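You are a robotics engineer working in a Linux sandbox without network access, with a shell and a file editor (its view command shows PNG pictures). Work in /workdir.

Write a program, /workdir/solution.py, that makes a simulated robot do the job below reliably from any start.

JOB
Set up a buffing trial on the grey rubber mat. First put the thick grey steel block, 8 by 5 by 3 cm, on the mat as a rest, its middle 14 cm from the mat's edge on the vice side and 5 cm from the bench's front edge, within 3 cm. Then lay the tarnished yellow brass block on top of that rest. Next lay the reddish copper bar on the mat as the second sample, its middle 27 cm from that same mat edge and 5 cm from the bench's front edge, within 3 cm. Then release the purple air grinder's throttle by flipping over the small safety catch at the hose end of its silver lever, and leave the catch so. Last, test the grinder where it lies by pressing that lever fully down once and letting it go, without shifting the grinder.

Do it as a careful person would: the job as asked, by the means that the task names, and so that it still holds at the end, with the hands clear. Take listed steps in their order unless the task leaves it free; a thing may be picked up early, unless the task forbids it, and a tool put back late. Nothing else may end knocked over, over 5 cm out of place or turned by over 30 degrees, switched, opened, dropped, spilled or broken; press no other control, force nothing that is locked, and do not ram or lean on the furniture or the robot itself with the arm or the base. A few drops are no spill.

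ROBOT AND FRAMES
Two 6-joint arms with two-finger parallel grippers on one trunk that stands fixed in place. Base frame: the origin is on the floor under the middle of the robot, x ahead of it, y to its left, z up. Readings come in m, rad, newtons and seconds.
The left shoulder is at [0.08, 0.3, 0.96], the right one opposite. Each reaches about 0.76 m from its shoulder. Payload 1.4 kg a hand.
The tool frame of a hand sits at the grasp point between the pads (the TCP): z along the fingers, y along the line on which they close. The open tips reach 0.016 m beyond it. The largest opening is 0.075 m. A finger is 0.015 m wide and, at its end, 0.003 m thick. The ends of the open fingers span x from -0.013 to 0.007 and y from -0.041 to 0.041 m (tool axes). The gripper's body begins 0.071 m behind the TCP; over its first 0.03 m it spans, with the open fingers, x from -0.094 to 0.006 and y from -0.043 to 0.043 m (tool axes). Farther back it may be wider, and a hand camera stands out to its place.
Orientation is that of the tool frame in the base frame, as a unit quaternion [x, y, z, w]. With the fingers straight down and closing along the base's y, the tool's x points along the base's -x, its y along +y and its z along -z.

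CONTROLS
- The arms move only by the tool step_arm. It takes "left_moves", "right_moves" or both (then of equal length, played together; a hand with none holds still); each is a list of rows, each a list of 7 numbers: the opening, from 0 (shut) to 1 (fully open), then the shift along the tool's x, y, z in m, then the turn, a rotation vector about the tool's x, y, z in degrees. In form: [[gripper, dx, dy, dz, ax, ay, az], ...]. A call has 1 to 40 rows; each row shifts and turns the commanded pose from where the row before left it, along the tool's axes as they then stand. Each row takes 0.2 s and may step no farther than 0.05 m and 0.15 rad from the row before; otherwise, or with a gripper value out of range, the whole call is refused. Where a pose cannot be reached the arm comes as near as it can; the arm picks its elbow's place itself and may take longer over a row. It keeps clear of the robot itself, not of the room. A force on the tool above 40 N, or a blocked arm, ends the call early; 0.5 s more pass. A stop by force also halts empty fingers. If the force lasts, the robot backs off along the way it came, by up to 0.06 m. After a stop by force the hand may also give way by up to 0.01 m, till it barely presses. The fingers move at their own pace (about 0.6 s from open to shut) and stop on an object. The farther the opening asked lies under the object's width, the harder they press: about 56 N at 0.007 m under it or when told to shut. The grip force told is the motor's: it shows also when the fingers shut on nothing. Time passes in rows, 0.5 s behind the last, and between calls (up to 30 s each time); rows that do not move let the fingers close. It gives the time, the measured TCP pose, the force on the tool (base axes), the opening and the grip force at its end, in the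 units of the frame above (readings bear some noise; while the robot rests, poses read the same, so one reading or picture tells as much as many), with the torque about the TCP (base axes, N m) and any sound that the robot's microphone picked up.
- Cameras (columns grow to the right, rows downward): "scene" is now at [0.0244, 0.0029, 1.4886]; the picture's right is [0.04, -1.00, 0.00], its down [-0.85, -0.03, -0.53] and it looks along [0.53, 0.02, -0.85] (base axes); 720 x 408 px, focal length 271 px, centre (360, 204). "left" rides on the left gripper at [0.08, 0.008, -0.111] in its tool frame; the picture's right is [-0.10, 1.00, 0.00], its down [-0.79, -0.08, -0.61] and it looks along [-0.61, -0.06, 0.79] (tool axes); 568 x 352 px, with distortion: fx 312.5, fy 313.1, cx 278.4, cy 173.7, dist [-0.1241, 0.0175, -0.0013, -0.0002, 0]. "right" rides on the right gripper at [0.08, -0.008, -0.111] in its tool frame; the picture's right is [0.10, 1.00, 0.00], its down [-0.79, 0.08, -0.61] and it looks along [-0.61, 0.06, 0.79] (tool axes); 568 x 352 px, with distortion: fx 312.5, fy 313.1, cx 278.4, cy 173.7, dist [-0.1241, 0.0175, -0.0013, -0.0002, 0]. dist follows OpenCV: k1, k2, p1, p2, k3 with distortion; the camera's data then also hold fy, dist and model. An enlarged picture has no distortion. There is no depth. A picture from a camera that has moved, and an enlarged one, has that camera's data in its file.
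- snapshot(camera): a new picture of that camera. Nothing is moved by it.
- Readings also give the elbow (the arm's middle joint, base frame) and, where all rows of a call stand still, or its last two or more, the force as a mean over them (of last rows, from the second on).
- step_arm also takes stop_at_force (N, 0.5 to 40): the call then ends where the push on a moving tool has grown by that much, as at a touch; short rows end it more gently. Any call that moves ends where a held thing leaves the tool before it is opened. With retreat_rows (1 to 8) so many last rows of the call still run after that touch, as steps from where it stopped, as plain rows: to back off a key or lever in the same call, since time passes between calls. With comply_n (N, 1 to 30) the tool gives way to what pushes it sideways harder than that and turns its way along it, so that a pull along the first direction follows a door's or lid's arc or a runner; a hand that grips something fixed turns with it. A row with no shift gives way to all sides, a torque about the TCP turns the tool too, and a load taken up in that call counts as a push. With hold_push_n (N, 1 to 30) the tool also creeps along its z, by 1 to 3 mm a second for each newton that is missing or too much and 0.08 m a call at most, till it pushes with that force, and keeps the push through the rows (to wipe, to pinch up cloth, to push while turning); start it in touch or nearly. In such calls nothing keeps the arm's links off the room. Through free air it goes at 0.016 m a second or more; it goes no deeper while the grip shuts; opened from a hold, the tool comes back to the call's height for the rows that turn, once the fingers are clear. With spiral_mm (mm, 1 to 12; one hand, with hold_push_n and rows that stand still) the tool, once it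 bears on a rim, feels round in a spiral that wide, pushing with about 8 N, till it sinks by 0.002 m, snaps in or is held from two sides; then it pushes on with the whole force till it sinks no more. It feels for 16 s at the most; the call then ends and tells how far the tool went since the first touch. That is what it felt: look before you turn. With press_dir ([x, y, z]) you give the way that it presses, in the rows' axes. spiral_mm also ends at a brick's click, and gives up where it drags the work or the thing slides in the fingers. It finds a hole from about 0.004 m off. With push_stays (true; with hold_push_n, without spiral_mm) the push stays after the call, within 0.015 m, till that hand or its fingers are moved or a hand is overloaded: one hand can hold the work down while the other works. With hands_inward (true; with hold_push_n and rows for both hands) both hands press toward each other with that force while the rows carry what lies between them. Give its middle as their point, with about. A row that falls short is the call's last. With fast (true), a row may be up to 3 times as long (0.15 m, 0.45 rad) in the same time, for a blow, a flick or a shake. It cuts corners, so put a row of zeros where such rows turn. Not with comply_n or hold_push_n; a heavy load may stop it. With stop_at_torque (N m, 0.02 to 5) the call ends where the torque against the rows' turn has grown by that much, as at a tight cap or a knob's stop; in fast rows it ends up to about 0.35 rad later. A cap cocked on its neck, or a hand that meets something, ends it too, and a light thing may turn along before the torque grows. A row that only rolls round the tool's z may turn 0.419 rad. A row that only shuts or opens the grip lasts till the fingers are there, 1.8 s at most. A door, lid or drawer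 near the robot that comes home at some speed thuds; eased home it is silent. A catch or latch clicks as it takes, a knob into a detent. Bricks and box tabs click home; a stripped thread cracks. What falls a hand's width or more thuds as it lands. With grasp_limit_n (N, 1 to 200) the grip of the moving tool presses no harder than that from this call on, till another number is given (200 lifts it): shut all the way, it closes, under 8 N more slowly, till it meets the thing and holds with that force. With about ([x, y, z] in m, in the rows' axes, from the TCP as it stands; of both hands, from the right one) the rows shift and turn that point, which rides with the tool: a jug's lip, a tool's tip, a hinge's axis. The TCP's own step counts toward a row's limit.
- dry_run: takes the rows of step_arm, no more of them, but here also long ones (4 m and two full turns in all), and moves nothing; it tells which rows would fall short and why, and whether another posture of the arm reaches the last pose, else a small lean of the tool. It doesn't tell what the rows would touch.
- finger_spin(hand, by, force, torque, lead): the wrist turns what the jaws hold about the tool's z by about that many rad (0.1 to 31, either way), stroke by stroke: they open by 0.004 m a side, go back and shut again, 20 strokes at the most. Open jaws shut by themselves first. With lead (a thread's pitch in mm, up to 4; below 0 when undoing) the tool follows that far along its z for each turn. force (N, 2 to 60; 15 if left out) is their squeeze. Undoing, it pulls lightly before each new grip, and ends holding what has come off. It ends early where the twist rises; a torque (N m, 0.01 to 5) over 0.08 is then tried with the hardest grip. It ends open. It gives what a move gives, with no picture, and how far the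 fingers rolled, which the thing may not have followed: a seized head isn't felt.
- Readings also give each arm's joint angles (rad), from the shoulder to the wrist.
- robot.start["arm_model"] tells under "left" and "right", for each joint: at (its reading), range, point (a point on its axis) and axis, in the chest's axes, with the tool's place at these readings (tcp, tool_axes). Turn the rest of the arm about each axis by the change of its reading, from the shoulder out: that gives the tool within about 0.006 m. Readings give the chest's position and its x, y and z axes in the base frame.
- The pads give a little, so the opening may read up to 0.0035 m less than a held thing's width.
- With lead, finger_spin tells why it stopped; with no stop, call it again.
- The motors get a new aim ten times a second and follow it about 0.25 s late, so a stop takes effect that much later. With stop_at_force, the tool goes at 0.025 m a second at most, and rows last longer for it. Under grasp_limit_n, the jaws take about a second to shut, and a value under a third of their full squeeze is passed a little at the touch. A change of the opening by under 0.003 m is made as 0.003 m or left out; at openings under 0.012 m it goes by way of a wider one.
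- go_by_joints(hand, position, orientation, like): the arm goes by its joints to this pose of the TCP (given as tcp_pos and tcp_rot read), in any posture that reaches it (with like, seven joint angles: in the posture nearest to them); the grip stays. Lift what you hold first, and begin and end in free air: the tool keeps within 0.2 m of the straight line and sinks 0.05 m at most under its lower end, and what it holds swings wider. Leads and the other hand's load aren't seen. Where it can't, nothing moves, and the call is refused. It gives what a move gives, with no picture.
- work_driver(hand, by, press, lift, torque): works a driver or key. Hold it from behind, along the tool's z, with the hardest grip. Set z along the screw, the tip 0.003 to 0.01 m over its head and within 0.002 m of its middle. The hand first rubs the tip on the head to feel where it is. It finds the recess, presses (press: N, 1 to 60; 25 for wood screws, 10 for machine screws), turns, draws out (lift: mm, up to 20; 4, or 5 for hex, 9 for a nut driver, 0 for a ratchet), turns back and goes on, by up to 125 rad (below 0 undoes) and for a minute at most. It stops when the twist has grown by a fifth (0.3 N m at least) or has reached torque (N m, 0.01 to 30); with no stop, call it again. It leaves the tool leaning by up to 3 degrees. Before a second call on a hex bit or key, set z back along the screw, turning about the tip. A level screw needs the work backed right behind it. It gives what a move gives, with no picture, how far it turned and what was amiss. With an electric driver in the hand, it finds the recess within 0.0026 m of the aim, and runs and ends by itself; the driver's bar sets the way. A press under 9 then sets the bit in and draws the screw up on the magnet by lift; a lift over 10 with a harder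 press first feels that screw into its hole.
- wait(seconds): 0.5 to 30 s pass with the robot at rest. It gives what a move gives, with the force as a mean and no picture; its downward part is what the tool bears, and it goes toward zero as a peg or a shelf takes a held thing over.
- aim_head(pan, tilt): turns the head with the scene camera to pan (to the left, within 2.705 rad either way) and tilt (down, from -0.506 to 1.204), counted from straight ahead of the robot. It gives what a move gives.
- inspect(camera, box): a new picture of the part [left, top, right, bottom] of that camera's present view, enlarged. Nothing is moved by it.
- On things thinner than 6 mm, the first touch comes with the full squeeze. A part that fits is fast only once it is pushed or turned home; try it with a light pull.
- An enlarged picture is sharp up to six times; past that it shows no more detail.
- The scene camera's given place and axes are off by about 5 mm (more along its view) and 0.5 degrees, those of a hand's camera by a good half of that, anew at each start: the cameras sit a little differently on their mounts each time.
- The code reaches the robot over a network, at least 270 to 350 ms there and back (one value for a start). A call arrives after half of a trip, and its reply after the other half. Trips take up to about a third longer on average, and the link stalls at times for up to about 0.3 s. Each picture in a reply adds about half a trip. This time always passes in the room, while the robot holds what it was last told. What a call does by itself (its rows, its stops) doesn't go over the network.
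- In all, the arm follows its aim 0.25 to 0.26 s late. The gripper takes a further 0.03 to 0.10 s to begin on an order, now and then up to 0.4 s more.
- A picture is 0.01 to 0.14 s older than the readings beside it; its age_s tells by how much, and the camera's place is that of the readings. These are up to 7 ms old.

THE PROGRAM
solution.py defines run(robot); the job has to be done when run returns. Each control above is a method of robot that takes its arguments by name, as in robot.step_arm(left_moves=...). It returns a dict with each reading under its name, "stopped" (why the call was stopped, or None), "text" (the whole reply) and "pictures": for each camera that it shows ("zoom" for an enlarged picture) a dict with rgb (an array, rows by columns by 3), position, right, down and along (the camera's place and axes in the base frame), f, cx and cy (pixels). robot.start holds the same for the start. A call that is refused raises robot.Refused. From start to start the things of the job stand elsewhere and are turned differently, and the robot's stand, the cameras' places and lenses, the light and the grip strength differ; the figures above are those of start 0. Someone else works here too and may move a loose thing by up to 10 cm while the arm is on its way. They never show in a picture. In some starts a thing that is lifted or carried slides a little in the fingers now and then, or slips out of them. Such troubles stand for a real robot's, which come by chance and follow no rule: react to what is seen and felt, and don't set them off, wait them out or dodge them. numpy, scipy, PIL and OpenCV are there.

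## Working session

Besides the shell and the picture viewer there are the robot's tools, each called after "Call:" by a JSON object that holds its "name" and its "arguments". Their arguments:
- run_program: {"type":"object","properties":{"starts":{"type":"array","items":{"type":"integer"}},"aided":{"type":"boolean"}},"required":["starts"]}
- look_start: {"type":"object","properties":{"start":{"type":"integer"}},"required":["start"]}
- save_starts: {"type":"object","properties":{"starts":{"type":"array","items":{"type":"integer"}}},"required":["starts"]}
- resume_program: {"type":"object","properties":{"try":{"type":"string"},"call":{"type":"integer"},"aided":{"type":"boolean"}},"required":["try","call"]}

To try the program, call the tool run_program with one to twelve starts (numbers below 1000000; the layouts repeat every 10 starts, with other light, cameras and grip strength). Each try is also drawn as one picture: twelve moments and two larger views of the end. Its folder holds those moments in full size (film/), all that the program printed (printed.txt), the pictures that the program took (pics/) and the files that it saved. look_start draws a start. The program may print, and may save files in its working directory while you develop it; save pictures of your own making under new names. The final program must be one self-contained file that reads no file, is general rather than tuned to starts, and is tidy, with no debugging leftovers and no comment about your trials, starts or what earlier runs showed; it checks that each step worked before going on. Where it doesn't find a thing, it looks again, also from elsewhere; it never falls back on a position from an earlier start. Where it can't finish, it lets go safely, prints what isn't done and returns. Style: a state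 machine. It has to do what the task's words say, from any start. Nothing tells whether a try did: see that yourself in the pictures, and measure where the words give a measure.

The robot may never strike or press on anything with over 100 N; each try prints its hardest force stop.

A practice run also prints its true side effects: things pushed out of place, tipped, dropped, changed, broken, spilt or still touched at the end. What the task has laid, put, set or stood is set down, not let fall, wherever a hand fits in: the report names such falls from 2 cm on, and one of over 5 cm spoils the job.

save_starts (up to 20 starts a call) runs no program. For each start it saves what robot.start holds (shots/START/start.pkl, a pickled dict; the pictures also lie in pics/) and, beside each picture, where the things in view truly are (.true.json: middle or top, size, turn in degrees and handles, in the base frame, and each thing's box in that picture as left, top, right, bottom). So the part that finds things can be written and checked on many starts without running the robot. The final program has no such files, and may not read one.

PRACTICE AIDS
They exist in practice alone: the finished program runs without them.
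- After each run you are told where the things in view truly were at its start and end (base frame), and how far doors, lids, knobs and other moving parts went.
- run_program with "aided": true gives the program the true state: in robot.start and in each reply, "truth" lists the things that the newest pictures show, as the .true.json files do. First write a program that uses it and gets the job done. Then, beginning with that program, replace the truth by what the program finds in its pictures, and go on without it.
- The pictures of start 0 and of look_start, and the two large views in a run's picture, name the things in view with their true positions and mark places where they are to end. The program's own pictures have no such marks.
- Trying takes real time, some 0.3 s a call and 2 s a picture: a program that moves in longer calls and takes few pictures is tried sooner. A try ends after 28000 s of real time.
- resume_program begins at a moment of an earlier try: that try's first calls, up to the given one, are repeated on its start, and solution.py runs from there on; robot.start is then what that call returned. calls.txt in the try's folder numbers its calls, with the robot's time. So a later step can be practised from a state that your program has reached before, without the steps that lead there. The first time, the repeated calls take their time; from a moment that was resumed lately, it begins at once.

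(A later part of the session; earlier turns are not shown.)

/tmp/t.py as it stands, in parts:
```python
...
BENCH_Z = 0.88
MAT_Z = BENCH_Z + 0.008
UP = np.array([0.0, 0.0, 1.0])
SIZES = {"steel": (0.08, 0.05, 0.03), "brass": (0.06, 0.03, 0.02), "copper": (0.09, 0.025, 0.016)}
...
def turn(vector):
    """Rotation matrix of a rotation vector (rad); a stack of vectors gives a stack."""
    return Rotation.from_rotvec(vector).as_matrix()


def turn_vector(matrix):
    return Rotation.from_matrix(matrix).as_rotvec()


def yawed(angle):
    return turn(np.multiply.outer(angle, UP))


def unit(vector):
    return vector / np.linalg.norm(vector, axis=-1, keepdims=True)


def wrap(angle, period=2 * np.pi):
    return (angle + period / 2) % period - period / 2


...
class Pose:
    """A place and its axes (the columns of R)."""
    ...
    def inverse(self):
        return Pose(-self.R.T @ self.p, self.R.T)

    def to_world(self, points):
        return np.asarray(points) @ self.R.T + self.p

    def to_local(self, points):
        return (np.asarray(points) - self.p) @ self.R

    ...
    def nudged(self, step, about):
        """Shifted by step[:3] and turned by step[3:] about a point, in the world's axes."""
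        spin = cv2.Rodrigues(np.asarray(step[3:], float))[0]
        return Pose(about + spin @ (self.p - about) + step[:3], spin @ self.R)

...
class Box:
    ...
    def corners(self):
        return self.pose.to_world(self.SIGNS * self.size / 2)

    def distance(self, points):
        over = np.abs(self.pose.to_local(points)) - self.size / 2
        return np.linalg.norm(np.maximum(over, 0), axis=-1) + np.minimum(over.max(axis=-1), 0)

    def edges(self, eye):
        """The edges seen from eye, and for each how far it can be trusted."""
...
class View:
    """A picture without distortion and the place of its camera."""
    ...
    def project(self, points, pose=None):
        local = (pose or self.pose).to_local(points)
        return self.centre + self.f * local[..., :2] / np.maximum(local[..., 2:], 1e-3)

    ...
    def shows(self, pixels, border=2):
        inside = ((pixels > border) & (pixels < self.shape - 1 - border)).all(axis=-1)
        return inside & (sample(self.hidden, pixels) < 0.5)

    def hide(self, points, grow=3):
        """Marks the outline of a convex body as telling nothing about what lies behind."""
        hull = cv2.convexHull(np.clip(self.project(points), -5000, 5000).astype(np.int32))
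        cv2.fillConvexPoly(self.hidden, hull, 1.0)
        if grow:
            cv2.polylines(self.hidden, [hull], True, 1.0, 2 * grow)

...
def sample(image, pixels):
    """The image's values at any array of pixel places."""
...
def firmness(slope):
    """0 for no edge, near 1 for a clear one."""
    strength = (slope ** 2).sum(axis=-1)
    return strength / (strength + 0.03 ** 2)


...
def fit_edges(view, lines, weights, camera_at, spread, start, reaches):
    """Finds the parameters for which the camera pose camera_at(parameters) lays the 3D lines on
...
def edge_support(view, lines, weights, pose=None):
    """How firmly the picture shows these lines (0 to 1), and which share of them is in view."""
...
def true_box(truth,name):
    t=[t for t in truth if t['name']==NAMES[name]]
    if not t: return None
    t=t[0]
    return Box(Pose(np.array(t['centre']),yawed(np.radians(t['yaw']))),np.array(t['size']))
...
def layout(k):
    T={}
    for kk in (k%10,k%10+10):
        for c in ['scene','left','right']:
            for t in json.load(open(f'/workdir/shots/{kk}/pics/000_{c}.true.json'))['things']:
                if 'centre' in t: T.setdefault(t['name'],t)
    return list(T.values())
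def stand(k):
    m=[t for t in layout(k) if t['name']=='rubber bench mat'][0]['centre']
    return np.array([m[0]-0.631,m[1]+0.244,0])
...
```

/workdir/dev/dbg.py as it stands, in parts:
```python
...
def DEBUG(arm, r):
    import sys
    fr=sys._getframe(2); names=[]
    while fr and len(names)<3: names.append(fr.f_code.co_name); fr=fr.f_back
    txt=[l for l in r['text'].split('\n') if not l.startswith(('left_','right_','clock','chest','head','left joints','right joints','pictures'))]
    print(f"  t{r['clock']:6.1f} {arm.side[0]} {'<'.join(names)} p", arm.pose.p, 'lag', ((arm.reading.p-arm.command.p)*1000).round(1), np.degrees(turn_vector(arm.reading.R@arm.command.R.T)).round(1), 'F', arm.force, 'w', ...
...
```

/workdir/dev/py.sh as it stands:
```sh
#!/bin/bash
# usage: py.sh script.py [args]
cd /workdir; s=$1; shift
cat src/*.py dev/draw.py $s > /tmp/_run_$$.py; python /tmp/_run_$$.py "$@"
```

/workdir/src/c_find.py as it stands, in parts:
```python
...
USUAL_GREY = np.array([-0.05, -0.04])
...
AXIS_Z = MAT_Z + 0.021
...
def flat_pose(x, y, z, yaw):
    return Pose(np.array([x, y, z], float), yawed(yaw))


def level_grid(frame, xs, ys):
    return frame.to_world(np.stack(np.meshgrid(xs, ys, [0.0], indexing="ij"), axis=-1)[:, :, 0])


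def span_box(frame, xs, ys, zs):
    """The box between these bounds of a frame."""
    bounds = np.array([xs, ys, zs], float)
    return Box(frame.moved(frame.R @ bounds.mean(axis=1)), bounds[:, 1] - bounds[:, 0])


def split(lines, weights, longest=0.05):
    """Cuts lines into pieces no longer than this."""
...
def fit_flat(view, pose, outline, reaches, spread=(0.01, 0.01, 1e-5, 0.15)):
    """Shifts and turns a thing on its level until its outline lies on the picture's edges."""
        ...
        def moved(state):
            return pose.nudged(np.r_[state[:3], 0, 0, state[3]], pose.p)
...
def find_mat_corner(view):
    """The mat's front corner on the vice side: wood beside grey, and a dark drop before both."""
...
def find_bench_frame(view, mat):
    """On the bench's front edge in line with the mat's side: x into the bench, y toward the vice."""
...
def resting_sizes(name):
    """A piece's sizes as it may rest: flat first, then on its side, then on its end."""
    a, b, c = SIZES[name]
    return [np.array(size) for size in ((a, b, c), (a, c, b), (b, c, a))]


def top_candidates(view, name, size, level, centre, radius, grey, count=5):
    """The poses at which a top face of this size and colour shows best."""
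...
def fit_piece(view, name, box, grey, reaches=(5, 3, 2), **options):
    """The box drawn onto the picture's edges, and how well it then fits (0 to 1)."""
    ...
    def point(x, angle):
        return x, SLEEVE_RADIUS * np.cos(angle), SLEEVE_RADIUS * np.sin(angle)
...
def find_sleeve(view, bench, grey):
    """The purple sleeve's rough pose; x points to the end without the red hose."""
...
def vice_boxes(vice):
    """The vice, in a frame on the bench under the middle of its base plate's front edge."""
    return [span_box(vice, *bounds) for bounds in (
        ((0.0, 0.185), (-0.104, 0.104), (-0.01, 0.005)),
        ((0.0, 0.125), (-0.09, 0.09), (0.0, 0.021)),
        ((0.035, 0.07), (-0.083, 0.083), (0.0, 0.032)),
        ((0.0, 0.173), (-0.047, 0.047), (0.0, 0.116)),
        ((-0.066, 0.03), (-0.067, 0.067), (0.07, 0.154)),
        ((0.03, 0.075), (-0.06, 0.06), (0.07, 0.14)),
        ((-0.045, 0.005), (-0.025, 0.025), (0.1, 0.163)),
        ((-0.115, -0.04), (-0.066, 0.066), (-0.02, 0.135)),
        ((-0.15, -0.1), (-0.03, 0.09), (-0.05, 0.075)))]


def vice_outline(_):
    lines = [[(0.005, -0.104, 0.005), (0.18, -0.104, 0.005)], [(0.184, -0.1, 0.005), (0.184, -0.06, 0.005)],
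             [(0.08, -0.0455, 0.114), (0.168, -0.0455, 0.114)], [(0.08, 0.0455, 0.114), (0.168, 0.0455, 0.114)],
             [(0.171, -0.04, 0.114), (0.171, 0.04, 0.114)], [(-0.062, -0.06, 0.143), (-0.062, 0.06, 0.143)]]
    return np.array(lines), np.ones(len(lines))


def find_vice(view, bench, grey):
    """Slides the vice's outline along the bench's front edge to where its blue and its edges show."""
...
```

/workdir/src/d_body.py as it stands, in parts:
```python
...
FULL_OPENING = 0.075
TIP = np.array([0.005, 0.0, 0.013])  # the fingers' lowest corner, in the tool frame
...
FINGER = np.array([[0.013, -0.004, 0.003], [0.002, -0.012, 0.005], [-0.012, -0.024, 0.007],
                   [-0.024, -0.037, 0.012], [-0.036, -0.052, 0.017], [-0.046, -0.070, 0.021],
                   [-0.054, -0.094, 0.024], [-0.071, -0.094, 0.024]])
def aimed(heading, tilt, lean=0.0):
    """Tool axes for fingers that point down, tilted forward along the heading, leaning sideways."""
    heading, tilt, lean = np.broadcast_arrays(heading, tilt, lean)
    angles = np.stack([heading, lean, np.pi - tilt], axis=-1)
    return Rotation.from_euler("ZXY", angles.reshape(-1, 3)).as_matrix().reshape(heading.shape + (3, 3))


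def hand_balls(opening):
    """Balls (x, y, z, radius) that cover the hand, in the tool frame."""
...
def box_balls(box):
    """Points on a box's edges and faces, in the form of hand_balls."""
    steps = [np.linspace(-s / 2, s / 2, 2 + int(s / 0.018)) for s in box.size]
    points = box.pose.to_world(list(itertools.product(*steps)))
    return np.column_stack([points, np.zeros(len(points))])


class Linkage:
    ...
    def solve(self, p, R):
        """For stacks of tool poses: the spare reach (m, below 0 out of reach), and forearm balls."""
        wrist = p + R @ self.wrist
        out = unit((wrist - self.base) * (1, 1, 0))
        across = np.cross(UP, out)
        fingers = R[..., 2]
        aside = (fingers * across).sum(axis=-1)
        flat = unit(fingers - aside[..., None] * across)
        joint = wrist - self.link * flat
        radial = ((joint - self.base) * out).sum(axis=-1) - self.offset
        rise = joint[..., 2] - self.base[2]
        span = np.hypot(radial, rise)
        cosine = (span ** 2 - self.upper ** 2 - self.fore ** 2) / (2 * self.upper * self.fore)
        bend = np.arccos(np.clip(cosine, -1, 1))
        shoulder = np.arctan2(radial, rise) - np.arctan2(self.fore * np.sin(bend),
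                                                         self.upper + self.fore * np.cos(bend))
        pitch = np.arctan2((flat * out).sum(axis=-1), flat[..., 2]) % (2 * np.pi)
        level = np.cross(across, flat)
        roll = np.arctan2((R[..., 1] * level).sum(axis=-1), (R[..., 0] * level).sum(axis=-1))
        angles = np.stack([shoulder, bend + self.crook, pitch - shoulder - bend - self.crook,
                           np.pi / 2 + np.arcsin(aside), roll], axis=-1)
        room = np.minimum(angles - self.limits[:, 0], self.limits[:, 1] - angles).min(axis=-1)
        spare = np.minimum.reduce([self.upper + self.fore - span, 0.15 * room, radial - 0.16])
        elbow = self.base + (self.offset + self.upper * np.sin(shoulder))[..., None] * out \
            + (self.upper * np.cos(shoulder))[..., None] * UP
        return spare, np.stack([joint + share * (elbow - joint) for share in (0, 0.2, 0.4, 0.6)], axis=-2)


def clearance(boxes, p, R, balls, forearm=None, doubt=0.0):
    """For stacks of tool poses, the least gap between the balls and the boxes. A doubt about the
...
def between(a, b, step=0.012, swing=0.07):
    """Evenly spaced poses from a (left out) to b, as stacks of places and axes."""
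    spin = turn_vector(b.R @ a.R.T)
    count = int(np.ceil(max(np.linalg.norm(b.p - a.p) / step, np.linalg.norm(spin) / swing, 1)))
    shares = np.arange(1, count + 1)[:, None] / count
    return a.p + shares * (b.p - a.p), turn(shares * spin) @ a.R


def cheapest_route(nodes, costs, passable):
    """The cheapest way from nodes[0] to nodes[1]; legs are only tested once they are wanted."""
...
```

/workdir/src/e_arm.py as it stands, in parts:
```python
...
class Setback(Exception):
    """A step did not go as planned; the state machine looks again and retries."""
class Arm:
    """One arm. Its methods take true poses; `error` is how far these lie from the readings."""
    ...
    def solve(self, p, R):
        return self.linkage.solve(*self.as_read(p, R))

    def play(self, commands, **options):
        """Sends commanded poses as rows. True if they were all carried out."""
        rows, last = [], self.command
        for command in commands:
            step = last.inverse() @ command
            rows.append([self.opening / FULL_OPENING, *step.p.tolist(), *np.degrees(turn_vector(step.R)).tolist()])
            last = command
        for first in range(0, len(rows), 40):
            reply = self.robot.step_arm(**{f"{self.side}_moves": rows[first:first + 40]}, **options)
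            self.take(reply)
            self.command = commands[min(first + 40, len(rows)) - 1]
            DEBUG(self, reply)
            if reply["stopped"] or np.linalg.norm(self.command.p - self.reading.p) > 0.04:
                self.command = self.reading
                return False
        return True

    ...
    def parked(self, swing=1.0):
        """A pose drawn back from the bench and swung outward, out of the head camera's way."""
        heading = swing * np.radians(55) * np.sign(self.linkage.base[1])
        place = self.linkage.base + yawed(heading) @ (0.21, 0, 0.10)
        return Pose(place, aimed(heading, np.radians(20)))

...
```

View /tmp/a.png

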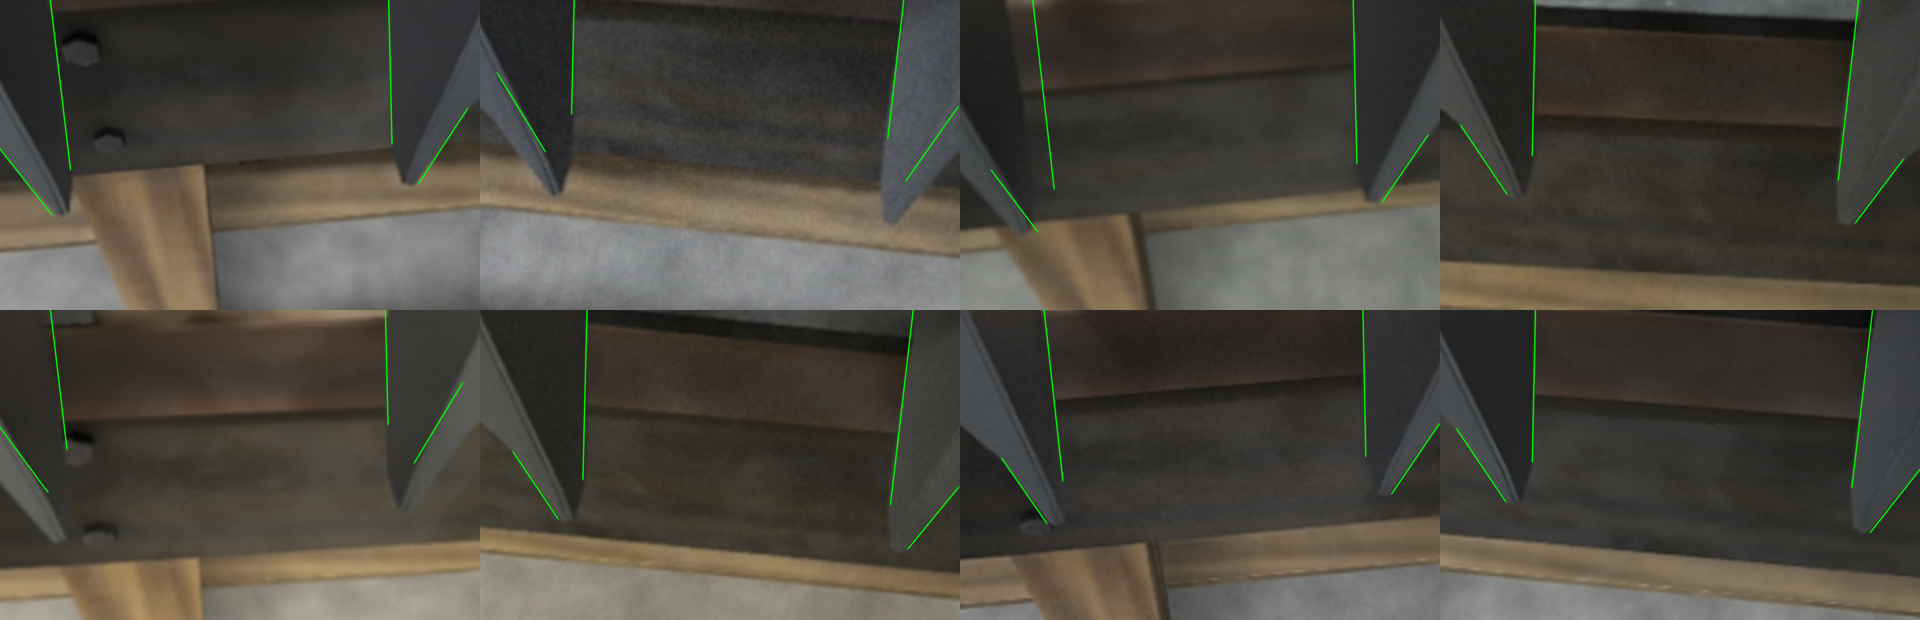

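```bash
cd /workdir; python - <<'EOF'
s=open('src/e_arm.py').read()
s=s.replace("            DEBUG(self, reply)\n","")
open('src/e_arm.py','w').write(s)
s=open('src/c_find.py').read()
s=s.replace('''def vice_outline(_):''','''def grinder_boxes(grinder):
    """Body, lever, catch, spindle, disc and the first stretch of the hose."""
    return [span_box(grinder, *bounds) for bounds in (
        ((-0.082, 0.078), (-0.02, 0.02), (-0.02, 0.02)),
        ((-0.077, 0.03), (-0.008, 0.008), (0.02, 0.043)),
        ((-0.07, -0.04), (-0.006, 0.006), (0.02, 0.052)),
        ((0.078, 0.12), (-0.01, 0.01), (-0.01, 0.01)),
        ((0.12, 0.14), (-0.026, 0.026), (-0.026, 0.026)),
        ((-0.33, -0.082), (-0.012, 0.012), (-0.02, 0.011)))]


def vice_outline(_):''')
s=s.replace('''    return [span_box(vice, *bounds) for bounds in (
        ((0.0, 0.185), (-0.104, 0.104), (-0.01, 0.005)),
''','''    return [span_box(vice, *bounds) for bounds in (
''')
open('src/c_find.py','w').write(s)
EOF
cat > src/f_bench.py <<'EOF'

# ---------------------------------------------------------------- the bench and the head camera

GOALS = {"steel": (0.05, -0.14), "copper": (0.05, -0.27)}


@dataclass
class Bench:
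    """What has been seen, all in the head camera's reckoning."""
    mat: Pose
    edge: Pose
    vice: Pose
    grey: np.ndarray
    overview: View
    grinder: Pose = None
    pieces: dict = field(default_factory=dict)

    def level(self, points, margin=0.0):
        """The height of what lies flat under these points: bench, mat or the vice's plate."""
        on_mat, on_plate = self.mat.to_local(points), self.vice.to_local(points)
        return np.select([(on_mat[..., 0] > -margin) & (on_mat[..., 1] < margin),
                          (on_plate[..., 0] < 0.185 + margin) & (np.abs(on_plate[..., 1]) < 0.104 + margin)],
                         [MAT_Z, BENCH_Z + 0.005], BENCH_Z)

    def support(self, name, box):
        """The height at which a piece rests here; with one end propped up, at its middle."""
        steel = self.pieces.get("steel")
        if name != "steel" and steel and (np.abs(steel.pose.to_local(box.pose.p)) < steel.size / 2)[:2].all():
            return steel.top
        middle = float(self.level(box.pose.p))
        return (middle + max(middle, self.level(box.corners(), -0.003).max())) / 2

    def goal(self, name):
        if name == "brass":
            return self.pieces["steel"].pose.p
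        return self.edge.to_world((*GOALS[name], 0))

    def miss(self, name):
        return np.linalg.norm((self.pieces[name].pose.p - self.goal(name))[:2])

    def in_place(self, name):
        if name not in self.pieces or (name == "brass" and "steel" not in self.pieces):
            return False
        level = self.pieces["steel"].top if name == "brass" else MAT_Z
        return abs(self.pieces[name].bottom - level) < 0.005 and self.miss(name) < (0.014 if name == "brass" else 0.02)

    def things(self, without=()):
        boxes = [box for name, box in self.pieces.items() if name not in without]
        if self.grinder and "grinder" not in without:
            boxes += grinder_boxes(self.grinder)
        return boxes + ([] if "vice" in without else vice_boxes(self.vice))

    def slab(self):
        return span_box(self.edge, (0, 1), (-1.2, 1.2), (-0.2, MAT_Z - BENCH_Z))

    def clutter(self):
        """The back of the bench, where other work stands."""
        return span_box(self.edge, (0.26, 1), (-1.2, 1.2), (0, 0.3))

    def landmarks(self, eye, without=()):
        """The edges that a camera at eye should see, and their weights."""
        plate = tuple(part[:2] for part in vice_outline(None))
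        groups = {"mat": (self.mat, mat_outline), "vice": (self.vice, lambda _: split(*plate))}
        if self.grinder:
            groups["grinder"] = self.grinder, grinder_outline
        for name, box in self.pieces.items():
            groups[name] = box.pose, Box(flat_pose(0, 0, 0, 0), box.size).edges
        all_lines, all_weights = [], []
        for name, (pose, outline) in groups.items():
            if name not in without:
                lines, weights = outline(pose.to_local(eye))
                lines = pose.to_world(lines)
                sights = np.linspace(lines.mean(axis=1), eye, 60)[1:]
                clear = np.ones(len(lines), bool)
                for box in self.things((name, *without)):
                    clear &= box.distance(sights).min(axis=0) > 0
                all_lines += list(lines[clear])
                all_weights += list(weights[clear])
        return np.array(all_lines).reshape(-1, 2, 3), np.array(all_weights)

    def grey_in(self, view):
        """The mat's grey in another camera, from how its colours differ from the head camera's."""
        points = level_grid(self.edge, np.arange(0.01, 0.24, 0.008), np.arange(-0.34, 0.2, 0.008))
        here, there = view.project(points), self.overview.project(points)
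        both = view.shows(here) & self.overview.shows(there)
        if both.sum() < 30:
            return self.grey
        cast = sample(view.tones, here[both]) - sample(self.overview.tones, there[both])
        return self.grey + np.clip(np.median(cast, axis=0)[1:], -0.12, 0.12)

    def settled(self, view, name, box):
        """The box slid along its line of sight until it rests on what is under it."""
        for _ in range(2):
            ray = box.pose.p - view.pose.p
            box = Box(box.pose.moved(ray * (self.support(name, box) - box.bottom) / ray[2]), box.size)
        return box

    def candidates(self, view, name, size, centre, radius, grey):
        """Places where the piece may lie in this picture, the likeliest first, with their fit."""
        poses = top_candidates(view, name, size, BENCH_Z + 0.004, centre, radius, grey, 7)
        if name != "steel" and "steel" in self.pieces:
            steel = self.pieces["steel"]
            poses += top_candidates(view, name, size, steel.top, steel.pose.p, 0.04, grey, 2)
        found = []
        for pose in poses:
            box, fit = fit_piece(view, name, self.settled(view, name, Box(pose, size)), grey)
            free = all(other.distance(box.pose.p) > 0.005 for other in self.things((name, "steel")))
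            if free and self.edge.to_local(box.pose.p)[0] > 0:
                found.append((box, fit))
        return sorted(found, key=lambda entry: -entry[1])


class Head:
    """Surveys the bench with the head camera."""

    PANS = (0.0, -0.25, 0.25, -0.6, 0.6)

    def __init__(self, robot):
        self.robot = robot
        self.wide = None

    def zoom(self, points):
        pixels, shape = self.wide.project(points), self.wide.shape
        half = shape / 2 * np.clip((np.ptp(pixels, axis=0) / shape).max(), 1 / 6, 1)
        middle = np.clip((pixels.min(axis=0) + pixels.max(axis=0)) / 2, half, shape - half)
        box = [int(side) for side in (*(middle - half), *(middle + half))]
        return View(self.robot.inspect(camera="scene", box=box)["pictures"]["zoom"])

    def overview(self, corner):
        return self.zoom(corner.to_world([(-0.03, -0.37, 0), (-0.03, 0.4, 0), (0.32, 0, 0)]))

    def find_bench(self):
        for pan in self.PANS:
            self.robot.aim_head(pan=pan, tilt=0.85)
            self.wide = View(self.robot.snapshot(camera="scene")["pictures"]["scene"])
            mat = find_mat_corner(self.wide)
            if not mat:
                continue
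            view = self.overview(mat)
            mat, firm, _ = fit_flat(view, mat, mat_outline, (7, 3, 2))
            edge = find_bench_frame(view, mat)
            if firm < 0.6 or not edge:
                continue
            patch = level_grid(mat, np.arange(0.02, 0.25, 0.01), np.arange(-0.3, -0.02, 0.01))
            grey = np.median(sample(view.tones, view.project(patch)), axis=(0, 1))[1:]
            vice = find_vice(view, edge, grey)
            if vice:
                close = self.zoom(vice.to_world([(-0.06, 0.06, 0.15), (0, -0.11, 0), (0.19, 0, 0.12)]))
                vice = fit_flat(close, vice, vice_outline, (8, 4, 2), (0.005, 0.005, 1e-5, 0.015))[0]
                return Bench(mat, edge, vice, grey, view)
        raise Setback("the mat and the vice were not found")

    def find_grinder(self, bench):
        rough = find_sleeve(bench.overview, bench.edge, bench.grey)
        if not rough:
            return None
        view = self.zoom(rough.to_world([(-0.1, 0, 0), (0.1, 0, 0)]))
        fits = [fit_flat(view, Pose(rough.p, yawed(rough.yaw + swing)), grinder_outline, (12, 5, 3, 2))
                for swing in (-0.15, 0, 0.15)]
        pose, firm, _ = max(fits, key=lambda fit: fit[1])
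        return pose if firm > 0.7 else None

    def confirm(self, bench, name, box):
        """A close look at where a piece is thought to be."""
        view = self.zoom(box.corners())
        for other, cover in bench.pieces.items():
            if other != name and cover.top > box.top + 0.005:
                view.hide(cover.corners())
        box, _ = fit_piece(view, name, box, bench.grey, (12, 6, 3))
        return fit_piece(view, name, bench.settled(view, name, box), bench.grey, (4, 3, 2))

    def find_piece(self, bench, name):
        best = self.confirm(bench, name, bench.pieces[name]) if name in bench.pieces else (None, 0.0)
        for size in resting_sizes(name):
            if best[1] > 0.75:
                break
            found = bench.candidates(bench.overview, name, size, bench.edge.to_world((0.12, -0.03, 0)), 0.36, bench.grey)
            for box, fit in found[:2]:
                if fit > 0.4 and best[1] < 0.85:
                    best = max(best, self.confirm(bench, name, box), key=lambda entry: entry[1])
        return best[0] if best[1] > 0.55 else None

    def survey(self, bench):
        """Looks for the loose things anew; those not seen are struck off."""
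        bench.overview = self.overview(bench.mat)
        bench.grinder = self.find_grinder(bench)
        for name in SIZES:
            box = self.find_piece(bench, name)
            bench.pieces.pop(name, None)
            if box:
                bench.pieces[name] = box

EOF
cat > src/g_sight.py <<'EOF'

# ---------------------------------------------------------------- the hand cameras

def finger_outline(opening):
    """The fingers' edges near their tips, in the tool frame."""
    lines = []
    for side in (-1, 1):
        inner = side * opening / 2
        lines += [[(0.006, inner + side * 0.0032, 0.011), (0.006, inner + side * 0.007, -0.015)],
                  [(-0.037, inner, -0.024), (-0.0055, inner, 0.011)]][::side]
    return np.array(lines)


def hand_picture(arm, box=None):
    """A picture from the hand and its camera's pose in the tool frame."""
    height, width = np.shape(arm.robot.start["pictures"][arm.side]["rgb"])[:2]
    view = View(arm.robot.inspect(camera=arm.side, box=box or [0, 0, width, height])["pictures"]["zoom"])
    return view, arm.reading.inverse() @ view.pose


def calibrate_mount(arm):
    """Finds where the camera sits on the hand, from the dark open fingers before a lighter ground."""
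    view, camera = hand_picture(arm)
    lines = finger_outline(arm.width)
    points = np.linspace(lines[:, 0], lines[:, 1], 10, axis=1)
    ends = view.project(lines, camera)
    normals = unit(ends[:, 1] - ends[:, 0])[:, ::-1] * (-1, 1)
    others = ends.mean(axis=1)[[1, 0, 3, 2]]
    normals *= np.sign(((ends.mean(axis=1) - others) * normals).sum(axis=1))[:, None]
    ticks = np.arange(-0.009, 0.0091, 0.0006)
    mounts = np.array(list(itertools.product(ticks, ticks, ticks)))
    pixels = view.project(points - mounts[:, None, None], camera)
    light = view.tones[..., 0]
    step = sample(light, pixels + 1.5 * normals[:, None]) - sample(light, pixels - 1.5 * normals[:, None])
    score = np.tanh(step / 0.4).mean(axis=(1, 2)) - 0.004 * ((mounts / 0.003) ** 2).sum(axis=1)
    if score.max() < 0.3:
        return False
    arm.mount = fit_edges(view, lines, np.ones(4), camera.moved, np.full(3, 0.003), mounts[score.argmax()], (2, 2))
    return True


def hand_view(arm):
    """The hand's picture at the pose now believed, with the hand itself masked out."""
    view, camera = hand_picture(arm)
    view.pose = arm.pose @ camera.moved(arm.mount)
    for side in (-1, 1):
        for upper, lower in zip(FINGER, FINGER[1:]):
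            view.hide(arm.pose.to_world([(x, side * (arm.width / 2 + out), z) for z, far, thick in (upper, lower)
                                         for x in (0.006, far) for out in (0, thick)]))
    view.hide(arm.pose.to_world(list(itertools.product((-0.094, 0.008), (-0.06, 0.06), (-0.052, -0.1)))))
    return view


def likely_shifts(view, lines, weights, reach=50, count=4):
    """The shifts in the picture that lay these lines best on its edges."""
    ends = view.project(lines)
    score = np.zeros((2 * reach + 1,) * 2, np.float32)
    for (a, b), weight in zip(ends, weights):
        length = np.linalg.norm(b - a)
        points = np.linspace(a, b, int(np.clip(length / 5, 2, 30)))
        points = points[view.shows(points, -reach / 2)]
        if len(points) > 1:
            normal = np.float32((b - a)[::-1] * (-1, 1) / length)
            slope = view.slopes[0] * normal[0] + view.slopes[1] * normal[1]
            slope *= 1 - view.hidden[..., None]
            patches = [cv2.getRectSubPix(slope, score.shape, tuple(point.tolist())) for point in points]
            firm = firmness(np.mean(patches, axis=0) * 0.6)
            score += weight * np.sqrt(len(points)) * ndimage.maximum_filter(firm, 5)
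    score = cv2.GaussianBlur(score, (0, 0), 2)
    shifts = []
    for _ in range(count):
        row, column = np.unravel_index(score.argmax(), score.shape)
        shifts.append(np.array([column - reach, row - reach]))
        score[max(row - 8, 0):row + 9, max(column - 8, 0):column + 9] = 0
    return shifts


def match_hand(arm, view, bench, focus, without=()):
    """Lays the known edges on the hand's picture and so corrects the hand's pose and the view's."""
    lines, weights = bench.landmarks(view.pose.p, without)
    ahead = (view.pose.to_local(lines)[..., 2] > 0.04).all(axis=1)
    lines, weights = lines[ahead], weights[ahead]
    weights = weights / (1 + (np.linalg.norm(lines.mean(axis=1) - focus, axis=1) / 0.25) ** 2)
    tcp, depth = arm.pose.p, view.pose.to_local(focus)[2]

    def camera_at(step):
        return view.pose.nudged(step, tcp)

    def attempt(start, spread, reaches):
        step = fit_edges(view, lines, weights, camera_at, spread, start, reaches)
        firm, seen = edge_support(view, lines, weights, camera_at(step))
        return firm - 0.004 * ((step / spread) ** 2).sum(), step

    fit, step = 0.0, None
    if arm.matched:
        fit, step = attempt(np.zeros(6), np.repeat((0.004, 0.015), 3), (7, 4, 2))
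    if fit < 0.75:
        for shift in [np.zeros(2)] + likely_shifts(view, lines, weights):
            start = np.r_[-view.pose.R[:, :2] @ shift * depth / view.f, 0, 0, 0]
            fit, step = max((fit, step), attempt(start, np.repeat((0.01, 0.05), 3), (12, 8, 5, 3, 2)),
                            key=lambda entry: entry[0])
    if fit < 0.55:
        return False
    arm.error = np.r_[arm.error[:3] + step[:3], turn_vector(turn(step[3:]) @ turn(arm.error[3:]))]
    arm.matched = True
    view.pose = camera_at(step)
    return True


def refind_piece(view, bench, name):
    """The piece where the hand's matched picture shows it; None if it is not near its known place."""
    known, grey = bench.pieces[name], bench.grey_in(view)
    best = fit_piece(view, name, known, grey, (4, 3, 2), spread=(0.004, 0.004, 1e-5, 0.06))
    if best[1] < 0.7:
        best = max([best] + bench.candidates(view, name, known.size, known.pose.p, 0.06, grey), key=lambda entry: entry[1])
    if best[1] < 0.6:
        return None
    found = best[0].pose
    return Box(Pose(found.p, yawed(known.pose.yaw + wrap(found.yaw - known.pose.yaw, np.pi))), known.size)


def refind_load(arm, view, load):
    """The held piece in the tool frame, after it may have slid or swung between the pads."""
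    camera = arm.pose.inverse() @ view.pose
    lines, weights = load.edges(camera.p)

    def motion(state):
        return np.array([state[0], state[1], state[2], 0, state[3], 0])
    fits = []
    for sink in (0.0, 0.005):
        start = np.r_[arm.pose.R.T @ (-sink * UP), 0]
        state = fit_edges(view, lines, weights, lambda state: camera.nudged(-motion(state), load.pose.p),
                          np.array([0.005, 0.001, 0.005, 0.1]), start, (12, 7, 4, 2))
        box = Box(load.pose.nudged(motion(state), load.pose.p), load.size)
        fits.append((edge_support(view, *box.edges(camera.p), camera)[0], box))
    firm, box = max(fits, key=lambda entry: entry[0])
    return box if firm > 0.6 else load

EOF
cat > src/h_plan.py <<'EOF'

# ---------------------------------------------------------------- planning

TILTS = np.radians([15, 22, 29, 35, 40, 45, 49, 53])
LEANS = np.radians([0, -6, 6, -12, 12, -20, 20])
TIP_GAP = 0.003
STANDOFF = 0.075


@dataclass
class Grip:
    """A way to hold a piece: heading in quarter turns from its length, and tilt."""
    arm: Arm
    quarter: int
    tilt: float

    def width(self, size):
        return size[1 - self.quarter % 2]

    def opening(self, size):
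        return min(FULL_OPENING, self.width(size) + 0.022)

    def poses(self, bench, boxes, lean=0.0):
        """Where the tool stands when it holds each of these boxes."""
        size, centres = boxes[0].size, np.array([box.pose.p for box in boxes])
        R = aimed(np.array([box.pose.yaw for box in boxes]) + self.quarter * np.pi / 2, self.tilt, lean)
        half = self.opening(size) / 2
        floor = centres[:, 2] - size[2] / 2 + TIP_GAP
        for side in (-1, 1):
            floor = np.maximum(floor, bench.level(centres + side * half * R[..., 1], 0.006) + TIP_GAP / 2)
        top = centres[:, 2] + size[2] / 2
        tips = np.maximum(floor + half * abs(np.sin(lean)), top - 0.03)
        p = np.column_stack([centres[:, :2], (tips + top) / 2])
        return p + R[..., 2] * ((tips - (R @ TIP)[:, 2] - p[:, 2]) / R[:, 2, 2])[:, None], R

    def pose(self, bench, box, lean=0.0):
        return Pose(*(stack[0] for stack in self.poses(bench, [box], lean)))


@dataclass
class Move:
    name: str
    grip: Grip
    lean: float
    source: Box
    target: Box


def standing_off(pose, distance=STANDOFF):
    return pose.moved(-distance * pose.R[:, 2])


def contact_costs(arm, bench, p, R, opening, without):
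    """How awkward it is to bring the fingertips to each pose along the tool's axis; inf if unsafe."""
    spare = np.minimum(arm.solve(p, R)[0], arm.solve(p - STANDOFF * R[..., 2], R)[0])
    costs, ok = np.full(len(p), np.inf), spare > 0.006
    if ok.any():
        p, R, balls = p[ok], R[ok], hand_balls(opening)
        gap = clearance([bench.slab()], p, R, balls[balls[:, 2] < -0.06])
        for back in (0.0, 0.035, STANDOFF):
            at = p - back * R[..., 2]
            gap = np.minimum(gap, clearance(bench.things(without), at, R, balls, arm.solve(at, R)[1], 0.02))
        behind = clearance([bench.clutter()], p, R, balls)
        costs[ok] = np.where(gap < 0.002, np.inf, (np.maximum(0.02 - gap, 0) / 0.006) ** 2
                             + (np.maximum(0.04 - spare[ok], 0) / 0.018) ** 2 + (np.minimum(behind, 0) / 0.015) ** 2)
    return costs


def grip_costs(bench, name, grips, boxes, lean=0.0):
    """A table of costs, grips by boxes."""
    without = (name, "steel") if boxes[0].bottom > MAT_Z + 0.01 else (name,)
    if name == "steel" and bench.in_place("brass"):
        without += ("brass",)
    return np.array([contact_costs(grip.arm, bench, *grip.poses(bench, boxes, lean), grip.opening(boxes[0].size), without)
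                     + ((grip.tilt - 0.55) / 0.5) ** 2 + (lean / 0.1) ** 2 + grip.quarter % 2 for grip in grips])


def room_costs(bench, name, boxes):
    """How tight each box lies to the other things and to the bench's front edge."""
    things = bench.things((name, "steel") if boxes[0].bottom > MAT_Z + 0.01 else (name, "brass"))
    costs = []
    for box in boxes:
        points = box_balls(box)[:, :3]
        gap = min(other.distance(points).min() for other in things)
        front = bench.edge.to_local(points)[:, 0].min()
        costs.append(np.inf if gap < 0.004 else (max(0.025 - gap, 0) / 0.009) ** 2 + (max(0.02 - front, 0) / 0.008) ** 2)
    return np.array(costs)


def lying(size, place, level, yaws):
    return [Box(flat_pose(*place[:2], level + size[2] / 2, yaw), size) for yaw in yaws]


def goal_boxes(bench, name):
    """The piece at its goal, turned every way, and what speaks against each."""
    size, yaws = bench.pieces[name].size, np.radians(np.arange(0, 360, 7.5))
    if name == "brass":
        steel = bench.pieces["steel"]
        boxes = lying(size, steel.pose.p, steel.top, steel.pose.yaw + yaws)
        return boxes, room_costs(bench, name, boxes) + 4 * np.sin(yaws) ** 2
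    boxes = lying(size, bench.goal(name), MAT_Z, bench.edge.yaw + yaws)
    for box in boxes:
        overhang = 0.01 - bench.edge.to_local(box.corners())[:, 0].min()
        box.pose = box.pose.moved(max(overhang, 0) * bench.edge.R[:, 0])
    return boxes, room_costs(bench, name, boxes)


def spare_boxes(bench, name):
    """Free places where the piece can wait, clear of the mat's side edge."""
    size, boxes = bench.pieces[name].size, []
    for x, y in itertools.product((0.06, 0.1), (0.14, 0.1, 0.06, -0.055, -0.21, -0.3)):
        place = bench.edge.to_world((x, y, 0))
        boxes += lying(size, place, float(bench.level(place)), np.radians(np.arange(0, 360, 15)))
    costs = room_costs(bench, name, boxes)
    return [box for box, cost in zip(boxes, costs) if cost < 6], costs[costs < 6]


def plan_move(bench, arms, name):
    """The best way to take a piece to its goal, or else to a place from which it can get there."""
    source = bench.pieces[name]
    grips = [Grip(arm, quarter, tilt) for arm in arms for quarter in range(4) for tilt in TILTS
             if source.size[1 - quarter % 2] < FULL_OPENING - 0.012]
    leaning = np.array([grip_costs(bench, name, grips, [source], lean)[:, 0] for lean in LEANS])
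    picks = leaning.min(axis=0)[:, None]
    targets, costs = goal_boxes(bench, name)
    puts = grip_costs(bench, name, grips, targets) + costs
    total = picks + puts
    if total.min() > 10:
        stops, costs = spare_boxes(bench, name)
        if stops:
            table = grip_costs(bench, name, grips, stops)
            relay = picks + table + costs + (table + puts.min(axis=1)[:, None]).min(axis=0)
            if relay.min() + 4 < total.min():
                total, targets = relay, stops
    if not np.isfinite(total.min()):
        raise Setback(f"no safe way was found to move the {name}")
    grip, target = np.unravel_index(total.argmin(), total.shape)
    return Move(name, grips[grip], LEANS[leaning[:, grip].argmin()], source, targets[target])


def plan_route(arm, bench, goal, load=None, without=()):
    """Poses that lead clear of everything to the goal; a load stays low and over the bench."""
    start = arm.pose
    balls = hand_balls(arm.width if load else max(arm.width, arm.opening))
    if load:
        balls = np.vstack([balls, box_balls(load)])
    things = bench.things(without) + [bench.slab()]

    def gaps(p, R):
        spare, forearm = arm.solve(p, R)
        gap = clearance(things, p, R, balls, forearm, 0.02 if arm.matched else 0.06)
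        gap = np.minimum(gap, clearance([bench.clutter()], p, R, balls) + 0.04)
        off = load is not None and bench.edge.to_local(p)[:, 0] < 0.025
        return np.where((spare < 0) | off, -1.0, gap)

    first, last = (Rotation.from_matrix(pose.R).as_euler("ZXY") for pose in (start, goal))
    for angles, pose in ((first, start), (last, goal)):
        outward = np.arctan2(*(pose.p - arm.linkage.base)[1::-1])
        angles[0], angles[2] = outward + wrap(angles[0] - outward), wrap(np.pi - angles[2])
    nodes = [start, goal]
    for share in np.linspace(0, 1, 6):
        for twist, lift, back in itertools.product({0, share, 1}, (0, 0.015, 0.03, 0.05, 0.08, 0.12),
                                                   (-0.03, 0, 0.03) if load else (0, 0.05, 0.11)):
            heading, lean, tilt = first + twist * (last - first)
            place = start.p + share * (goal.p - start.p) + lift * UP - back * bench.edge.R[:, 0]
            nodes.append(Pose(place, aimed(heading, tilt, lean)))
    p, R = np.array([node.p for node in nodes]), np.array([node.R for node in nodes])
    room = gaps(p, R)
    apart = np.linalg.norm(p[:, None] - p, axis=-1)
    swing = np.arccos(np.clip((np.einsum("aij,bij->ab", R, R) - 1) / 2, -1, 1))
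    height = (p[:, 2] - p[:2, 2].min()) * (25 if load else 0)
    costs = apart * (1 + (height[:, None] + height) / 2) + 0.04 * swing + 0.03
    costs[swing > 2.2] = np.inf

    for wanted in (0.022, 0.014, 0.007, 0.002):
        def passable(a, b):
            places, axes = between(a, b)
            eased = [room[k] - 0.002 + 0.25 * np.linalg.norm(places - p[k], axis=1) for k in (0, 1)]
            return (gaps(places, axes) >= np.minimum(wanted, np.minimum(*eased))).all()
        kept = np.r_[0, 1, 2 + np.flatnonzero(room[2:] >= min(wanted, room[:2].min() + 0.004))]
        route = cheapest_route([nodes[k] for k in kept], costs[np.ix_(kept, kept)], passable)
        if route:
            return route
    raise Setback(f"no clear way was found for the {arm.side} hand")

EOF
cat > /tmp/x.py <<'EOF'
np.set_printoptions(precision=1)
class FakeRobot: pass
for k in range(10):
    rb=FakeRobot(); rb.start=pickle.load(open(f'shots/{k}/start.pkl','rb')); o=stand(k)
    arms=[Arm(rb,s) for s in ('left','right')]
    P=lambda x,y,z,a: flat_pose(x+o[0],y+o[1],z,np.radians(a))
    b=Bench(P(.4047,.116,MAT_Z,-1),P(.4,.116,BENCH_Z,0),P(.4,.438,BENCH_Z,0),USUAL_GREY,None,P(.557,.026,AXIS_Z,78),{n:true_box(layout(k),n) for n in SIZES})
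    print('layout',k)
    for n in SIZES:
        for it in range(3):
            t=time.time()
            try: m=plan_move(b,arms,n)
            except Setback as e: print('  ',e); break
            arm=m.grip.arm; a=m.grip.pose(b,m.source,m.lean); z=m.grip.pose(b,m.target)
            c1=grip_costs(b,n,[m.grip],[m.source],m.lean)[0,0]; c2=grip_costs(b,n,[m.grip],[m.target])[0,0]
            arm.reading=arm.parked(); arm.opening=arm.width=m.grip.opening(m.source.size); arm.matched=False
            r1=plan_route(arm,b,standing_off(a)); arm.matched=True
            a0=m.grip.pose(b,m.source); load=Box(a0.inverse()@m.source.pose,m.source.size)
            arm.reading=a.moved(UP*0.03); arm.width=m.grip.width(m.source.size)
            try: r2=plan_route(arm,b,z.moved(UP*0.03),load,(n,))
            except Setback as e: print(e); r2=[a]
            print('  ',n,arm.side,'q',m.grip.quarter,'tilt',round(np.degrees(m.grip.tilt)),'lean',round(np.degrees(m.lean)),'head',round(np.degrees(wrap(m.source.pose.yaw+m.grip.quarter*np.pi/2))),round(np.degrees(wrap(m.target.pose.yaw+m.grip.quarter*np.pi/2))),'to',b.edge.to_local(m.target.pose.p)*1000,'cost',round(c1,1),round(c2,1),'legs',len(r1),len(r2),'maxh',round(1000*(max(q.p[2] for q in r2)-a.p[2])),round(time.time()-t,1))
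            b.pieces[n]=m.target
            if b.in_place(n): break
EOF
dev/py.sh /tmp/x.py
```

```text
layout 0Traceback (most recent call last):
  File "/tmp/_run_1911.py", line 1297, in <module>
    r1=plan_route(arm,b,standing_off(a)); arm.matched=True
  File "/tmp/_run_1911.py", line 1246, in plan_route
    raise Setback(f"no clear way was found for the {arm.side} hand")
Setback: no clear way was found for the left hand
```

```bash
cd /workdir; wc -l src/*; cat > /tmp/y.py <<'EOF'
class FakeRobot: pass
k=0
rb=FakeRobot(); rb.start=pickle.load(open(f'shots/{k}/start.pkl','rb')); o=stand(k)
arms=[Arm(rb,s) for s in ('left','right')]
P=lambda x,y,z,a: flat_pose(x+o[0],y+o[1],z,np.radians(a))
b=Bench(P(.4047,.116,MAT_Z,-1),P(.4,.116,BENCH_Z,0),P(.4,.438,BENCH_Z,0),USUAL_GREY,None,P(.557,.026,AXIS_Z,78),{n:true_box(layout(k),n) for n in SIZES})
m=plan_move(b,arms,'steel'); arm=m.grip.arm; a=m.grip.pose(b,m.source,m.lean); print(m.grip.quarter,m.grip.tilt,m.lean,a, m.source.pose.p, m.source.pose.yaw)
for q in (arm.parked(),arm.parked(.5),arm.parked(0),standing_off(a)):
    sp,fo=arm.solve(q.p[None],q.R[None]); print(q.p,sp,[float(clearance([x],q.p[None],q.R[None],hand_balls(.072),fo,0.06).round(3)[0]) for x in b.things()+[b.slab()]], Rotation.from_matrix(q.R).as_euler('ZXY'))
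EOF
dev/py.sh /tmp/y.py
```

```text
  114 src/a_head.py
  137 src/b_view.py
  249 src/c_find.py
  128 src/d_body.py
  104 src/e_arm.py
  192 src/f_bench.py
  138 src/g_sight.py
  185 src/h_plan.py
 1247 total
0 0.3839724354387525 0.10471975511965978 Pose(p=array([0.4523, 0.2286, 0.9006]), R=array([[-0.4997,  0.8147,  0.2943],
       [ 0.782 ,  0.5704, -0.2513],
       [-0.3726,  0.1045, -0.9221]])) [0.453 0.228 0.895] -0.9599310885968813
[0.1806 0.4721 1.06  ] [-0.0108] [0.06, 0.06, 0.06, 0.06, 0.06, 0.06, 0.06, 0.06, 0.06, 0.06, 0.06, 0.06, 0.06, 0.06, 0.06, 0.06, 0.06, 0.06] [0.9599 0.     2.7925]
[0.2464 0.3971 1.06  ] [-0.0108] [0.06, 0.06, 0.06, 0.06, 0.06, 0.06, 0.06, 0.06, 0.06, 0.06, 0.06, 0.06, 0.06, 0.06, 0.06, 0.035, 0.06, 0.06] [0.48   0.     2.7925]
[0.2701 0.3001 1.06  ] [-0.0108] [0.06, 0.06, 0.06, 0.06, 0.06, 0.06, 0.06, 0.06, 0.06, 0.06, 0.06, 0.06, 0.06, 0.06, 0.06, 0.045, 0.06, 0.06] [-0.      0.      2.7925]
[0.4302 0.2475 0.9698] [0.0875] [0.043, 0.06, 0.06, 0.06, 0.06, 0.06, 0.06, 0.06, 0.06, 0.06, 0.06, 0.06, 0.012, 0.06, 0.047, 0.027, 0.06, 0.06] [-0.9599  0.1047  2.7576]
```

```bash
cd /workdir; sed -i 's/radial - 0.16\]/radial - 0.135]/' src/d_body.py; python - <<'EOF'
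s=open('src/h_plan.py').read()
s=s.replace("STANDOFF = 0.075","STANDOFF = 0.06")
s=s.replace("for back in (0.0, 0.035, STANDOFF):","for back in (0.0, STANDOFF / 2, STANDOFF):")
s=s.replace('''def plan_route(''','''def plan_lookout(arm, bench, contact):
    """A pose with room to spare from which the hand's camera sees the place of contact."""
    heading, _, tilt = Rotation.from_matrix(contact.R).as_euler("ZXY")
    swings, dips, backs = np.array(list(itertools.product(np.linspace(-1.2, 1.2, 13), (0, -0.15, 0.15, -0.3), (0.1, 0.13)))).T
    R = aimed(heading + swings, wrap(np.pi - tilt) + dips)
    p = contact.p - backs[:, None] * R[..., 2]
    spare, forearm = arm.solve(p, R)
    gap = clearance(bench.things() + [bench.slab()], p, R, hand_balls(FULL_OPENING), forearm, 0.06)
    best = np.argmax(np.minimum(gap, 0.032) - 0.008 * np.abs(swings) - 0.01 * np.abs(dips) - 0.05 * backs - (spare < 0.005))
    return Pose(p[best], R[best])


def plan_route(''')
open('src/h_plan.py','w').write(s)
s=open('/tmp/x.py').read()
s=s.replace("r1=plan_route(arm,b,standing_off(a)); arm.matched=True","lo=plan_lookout(arm,b,a); r1=plan_route(arm,b,lo); arm.matched=True; arm.reading=lo; r1+=plan_route(arm,b,standing_off(a))")
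open('/tmp/x.py','w').write(s)
EOF
cp /tmp/x.py dev/t_plan.py; dev/py.sh /tmp/x.py
```

```text
layout 0
   steel left q 0 tilt 22 lean 6 head -55 -75 to [  50. -140.   23.] cost 2.0 0.9 legs 4 1 maxh 34 1.7
   brass left q 2 tilt 29 lean 6 head -59 -75 to [  50. -140.   48.] cost 3.2 0.0 legs 4 2 maxh 80 4.9
   copper left q 0 tilt 40 lean 0 head 0 -68 to [  50. -270.   16.] cost 2.6 0.3 legs 3 4 maxh 84 11.5
layout 1
   steel left q 0 tilt 45 lean 0 head -40 -83 to [  50. -140.   23.] cost 0.2 0.3 legs 3 2 maxh 48 1.4
   brass left q 0 tilt 35 lean -12 head 45 -53 to [  50. -140.   48.] cost 5.2 1.2 legs 3 4 maxh 67 3.5
   copper left q 0 tilt 53 lean 6 head 0 -68 to [  50. -270.   16.] cost 4.8 3.7 legs 3 4 maxh 82 10.5
layout 2
   steel left q 2 tilt 40 lean 0 head 7 -83 to [  50. -140.   23.] cost 0.1 0.1 legs 3 2 maxh 48 1.3
   brass left q 2 tilt 45 lean -6 head 0 -83 to [  50. -140.   48.] cost 4.5 0.2 legs 3 5 maxh 80 4.1
   copper left q 0 tilt 49 lean 0 head 0 -68 to [  50. -270.   16.] cost 0.4 0.9 legs 3 5 maxh 86 3.9
layout 3
   steel left q 0 tilt 45 lean 0 head 34 -83 to [  50. -140.   23.] cost 0.2 0.3 legs 3 2 maxh 48 1.6
   brass left q 3 tilt 35 lean 6 head -54 -23 to [  50. -140.   48.] cost 5.9 2.5 legs 3 3 maxh 64 3.0
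   copper left q 0 tilt 35 lean 0 head 0 45 to [60. 60.  8.] cost 8.1 0.0 legs 3 2 maxh 43 3.1Traceback (most recent call last):
  File "/tmp/_run_1955.py", line 1309, in <module>
    lo=plan_lookout(arm,b,a); r1=plan_route(arm,b,lo); arm.matched=True; arm.reading=lo; r1+=plan_route(arm,b,standing_off(a))
                                 ~~~~~~~~~~^^^^^^^^^^
  File "/tmp/_run_1955.py", line 1258, in plan_route
    raise Setback(f"no clear way was found for the {arm.side} hand")
Setback: no clear way was found for the right hand
```

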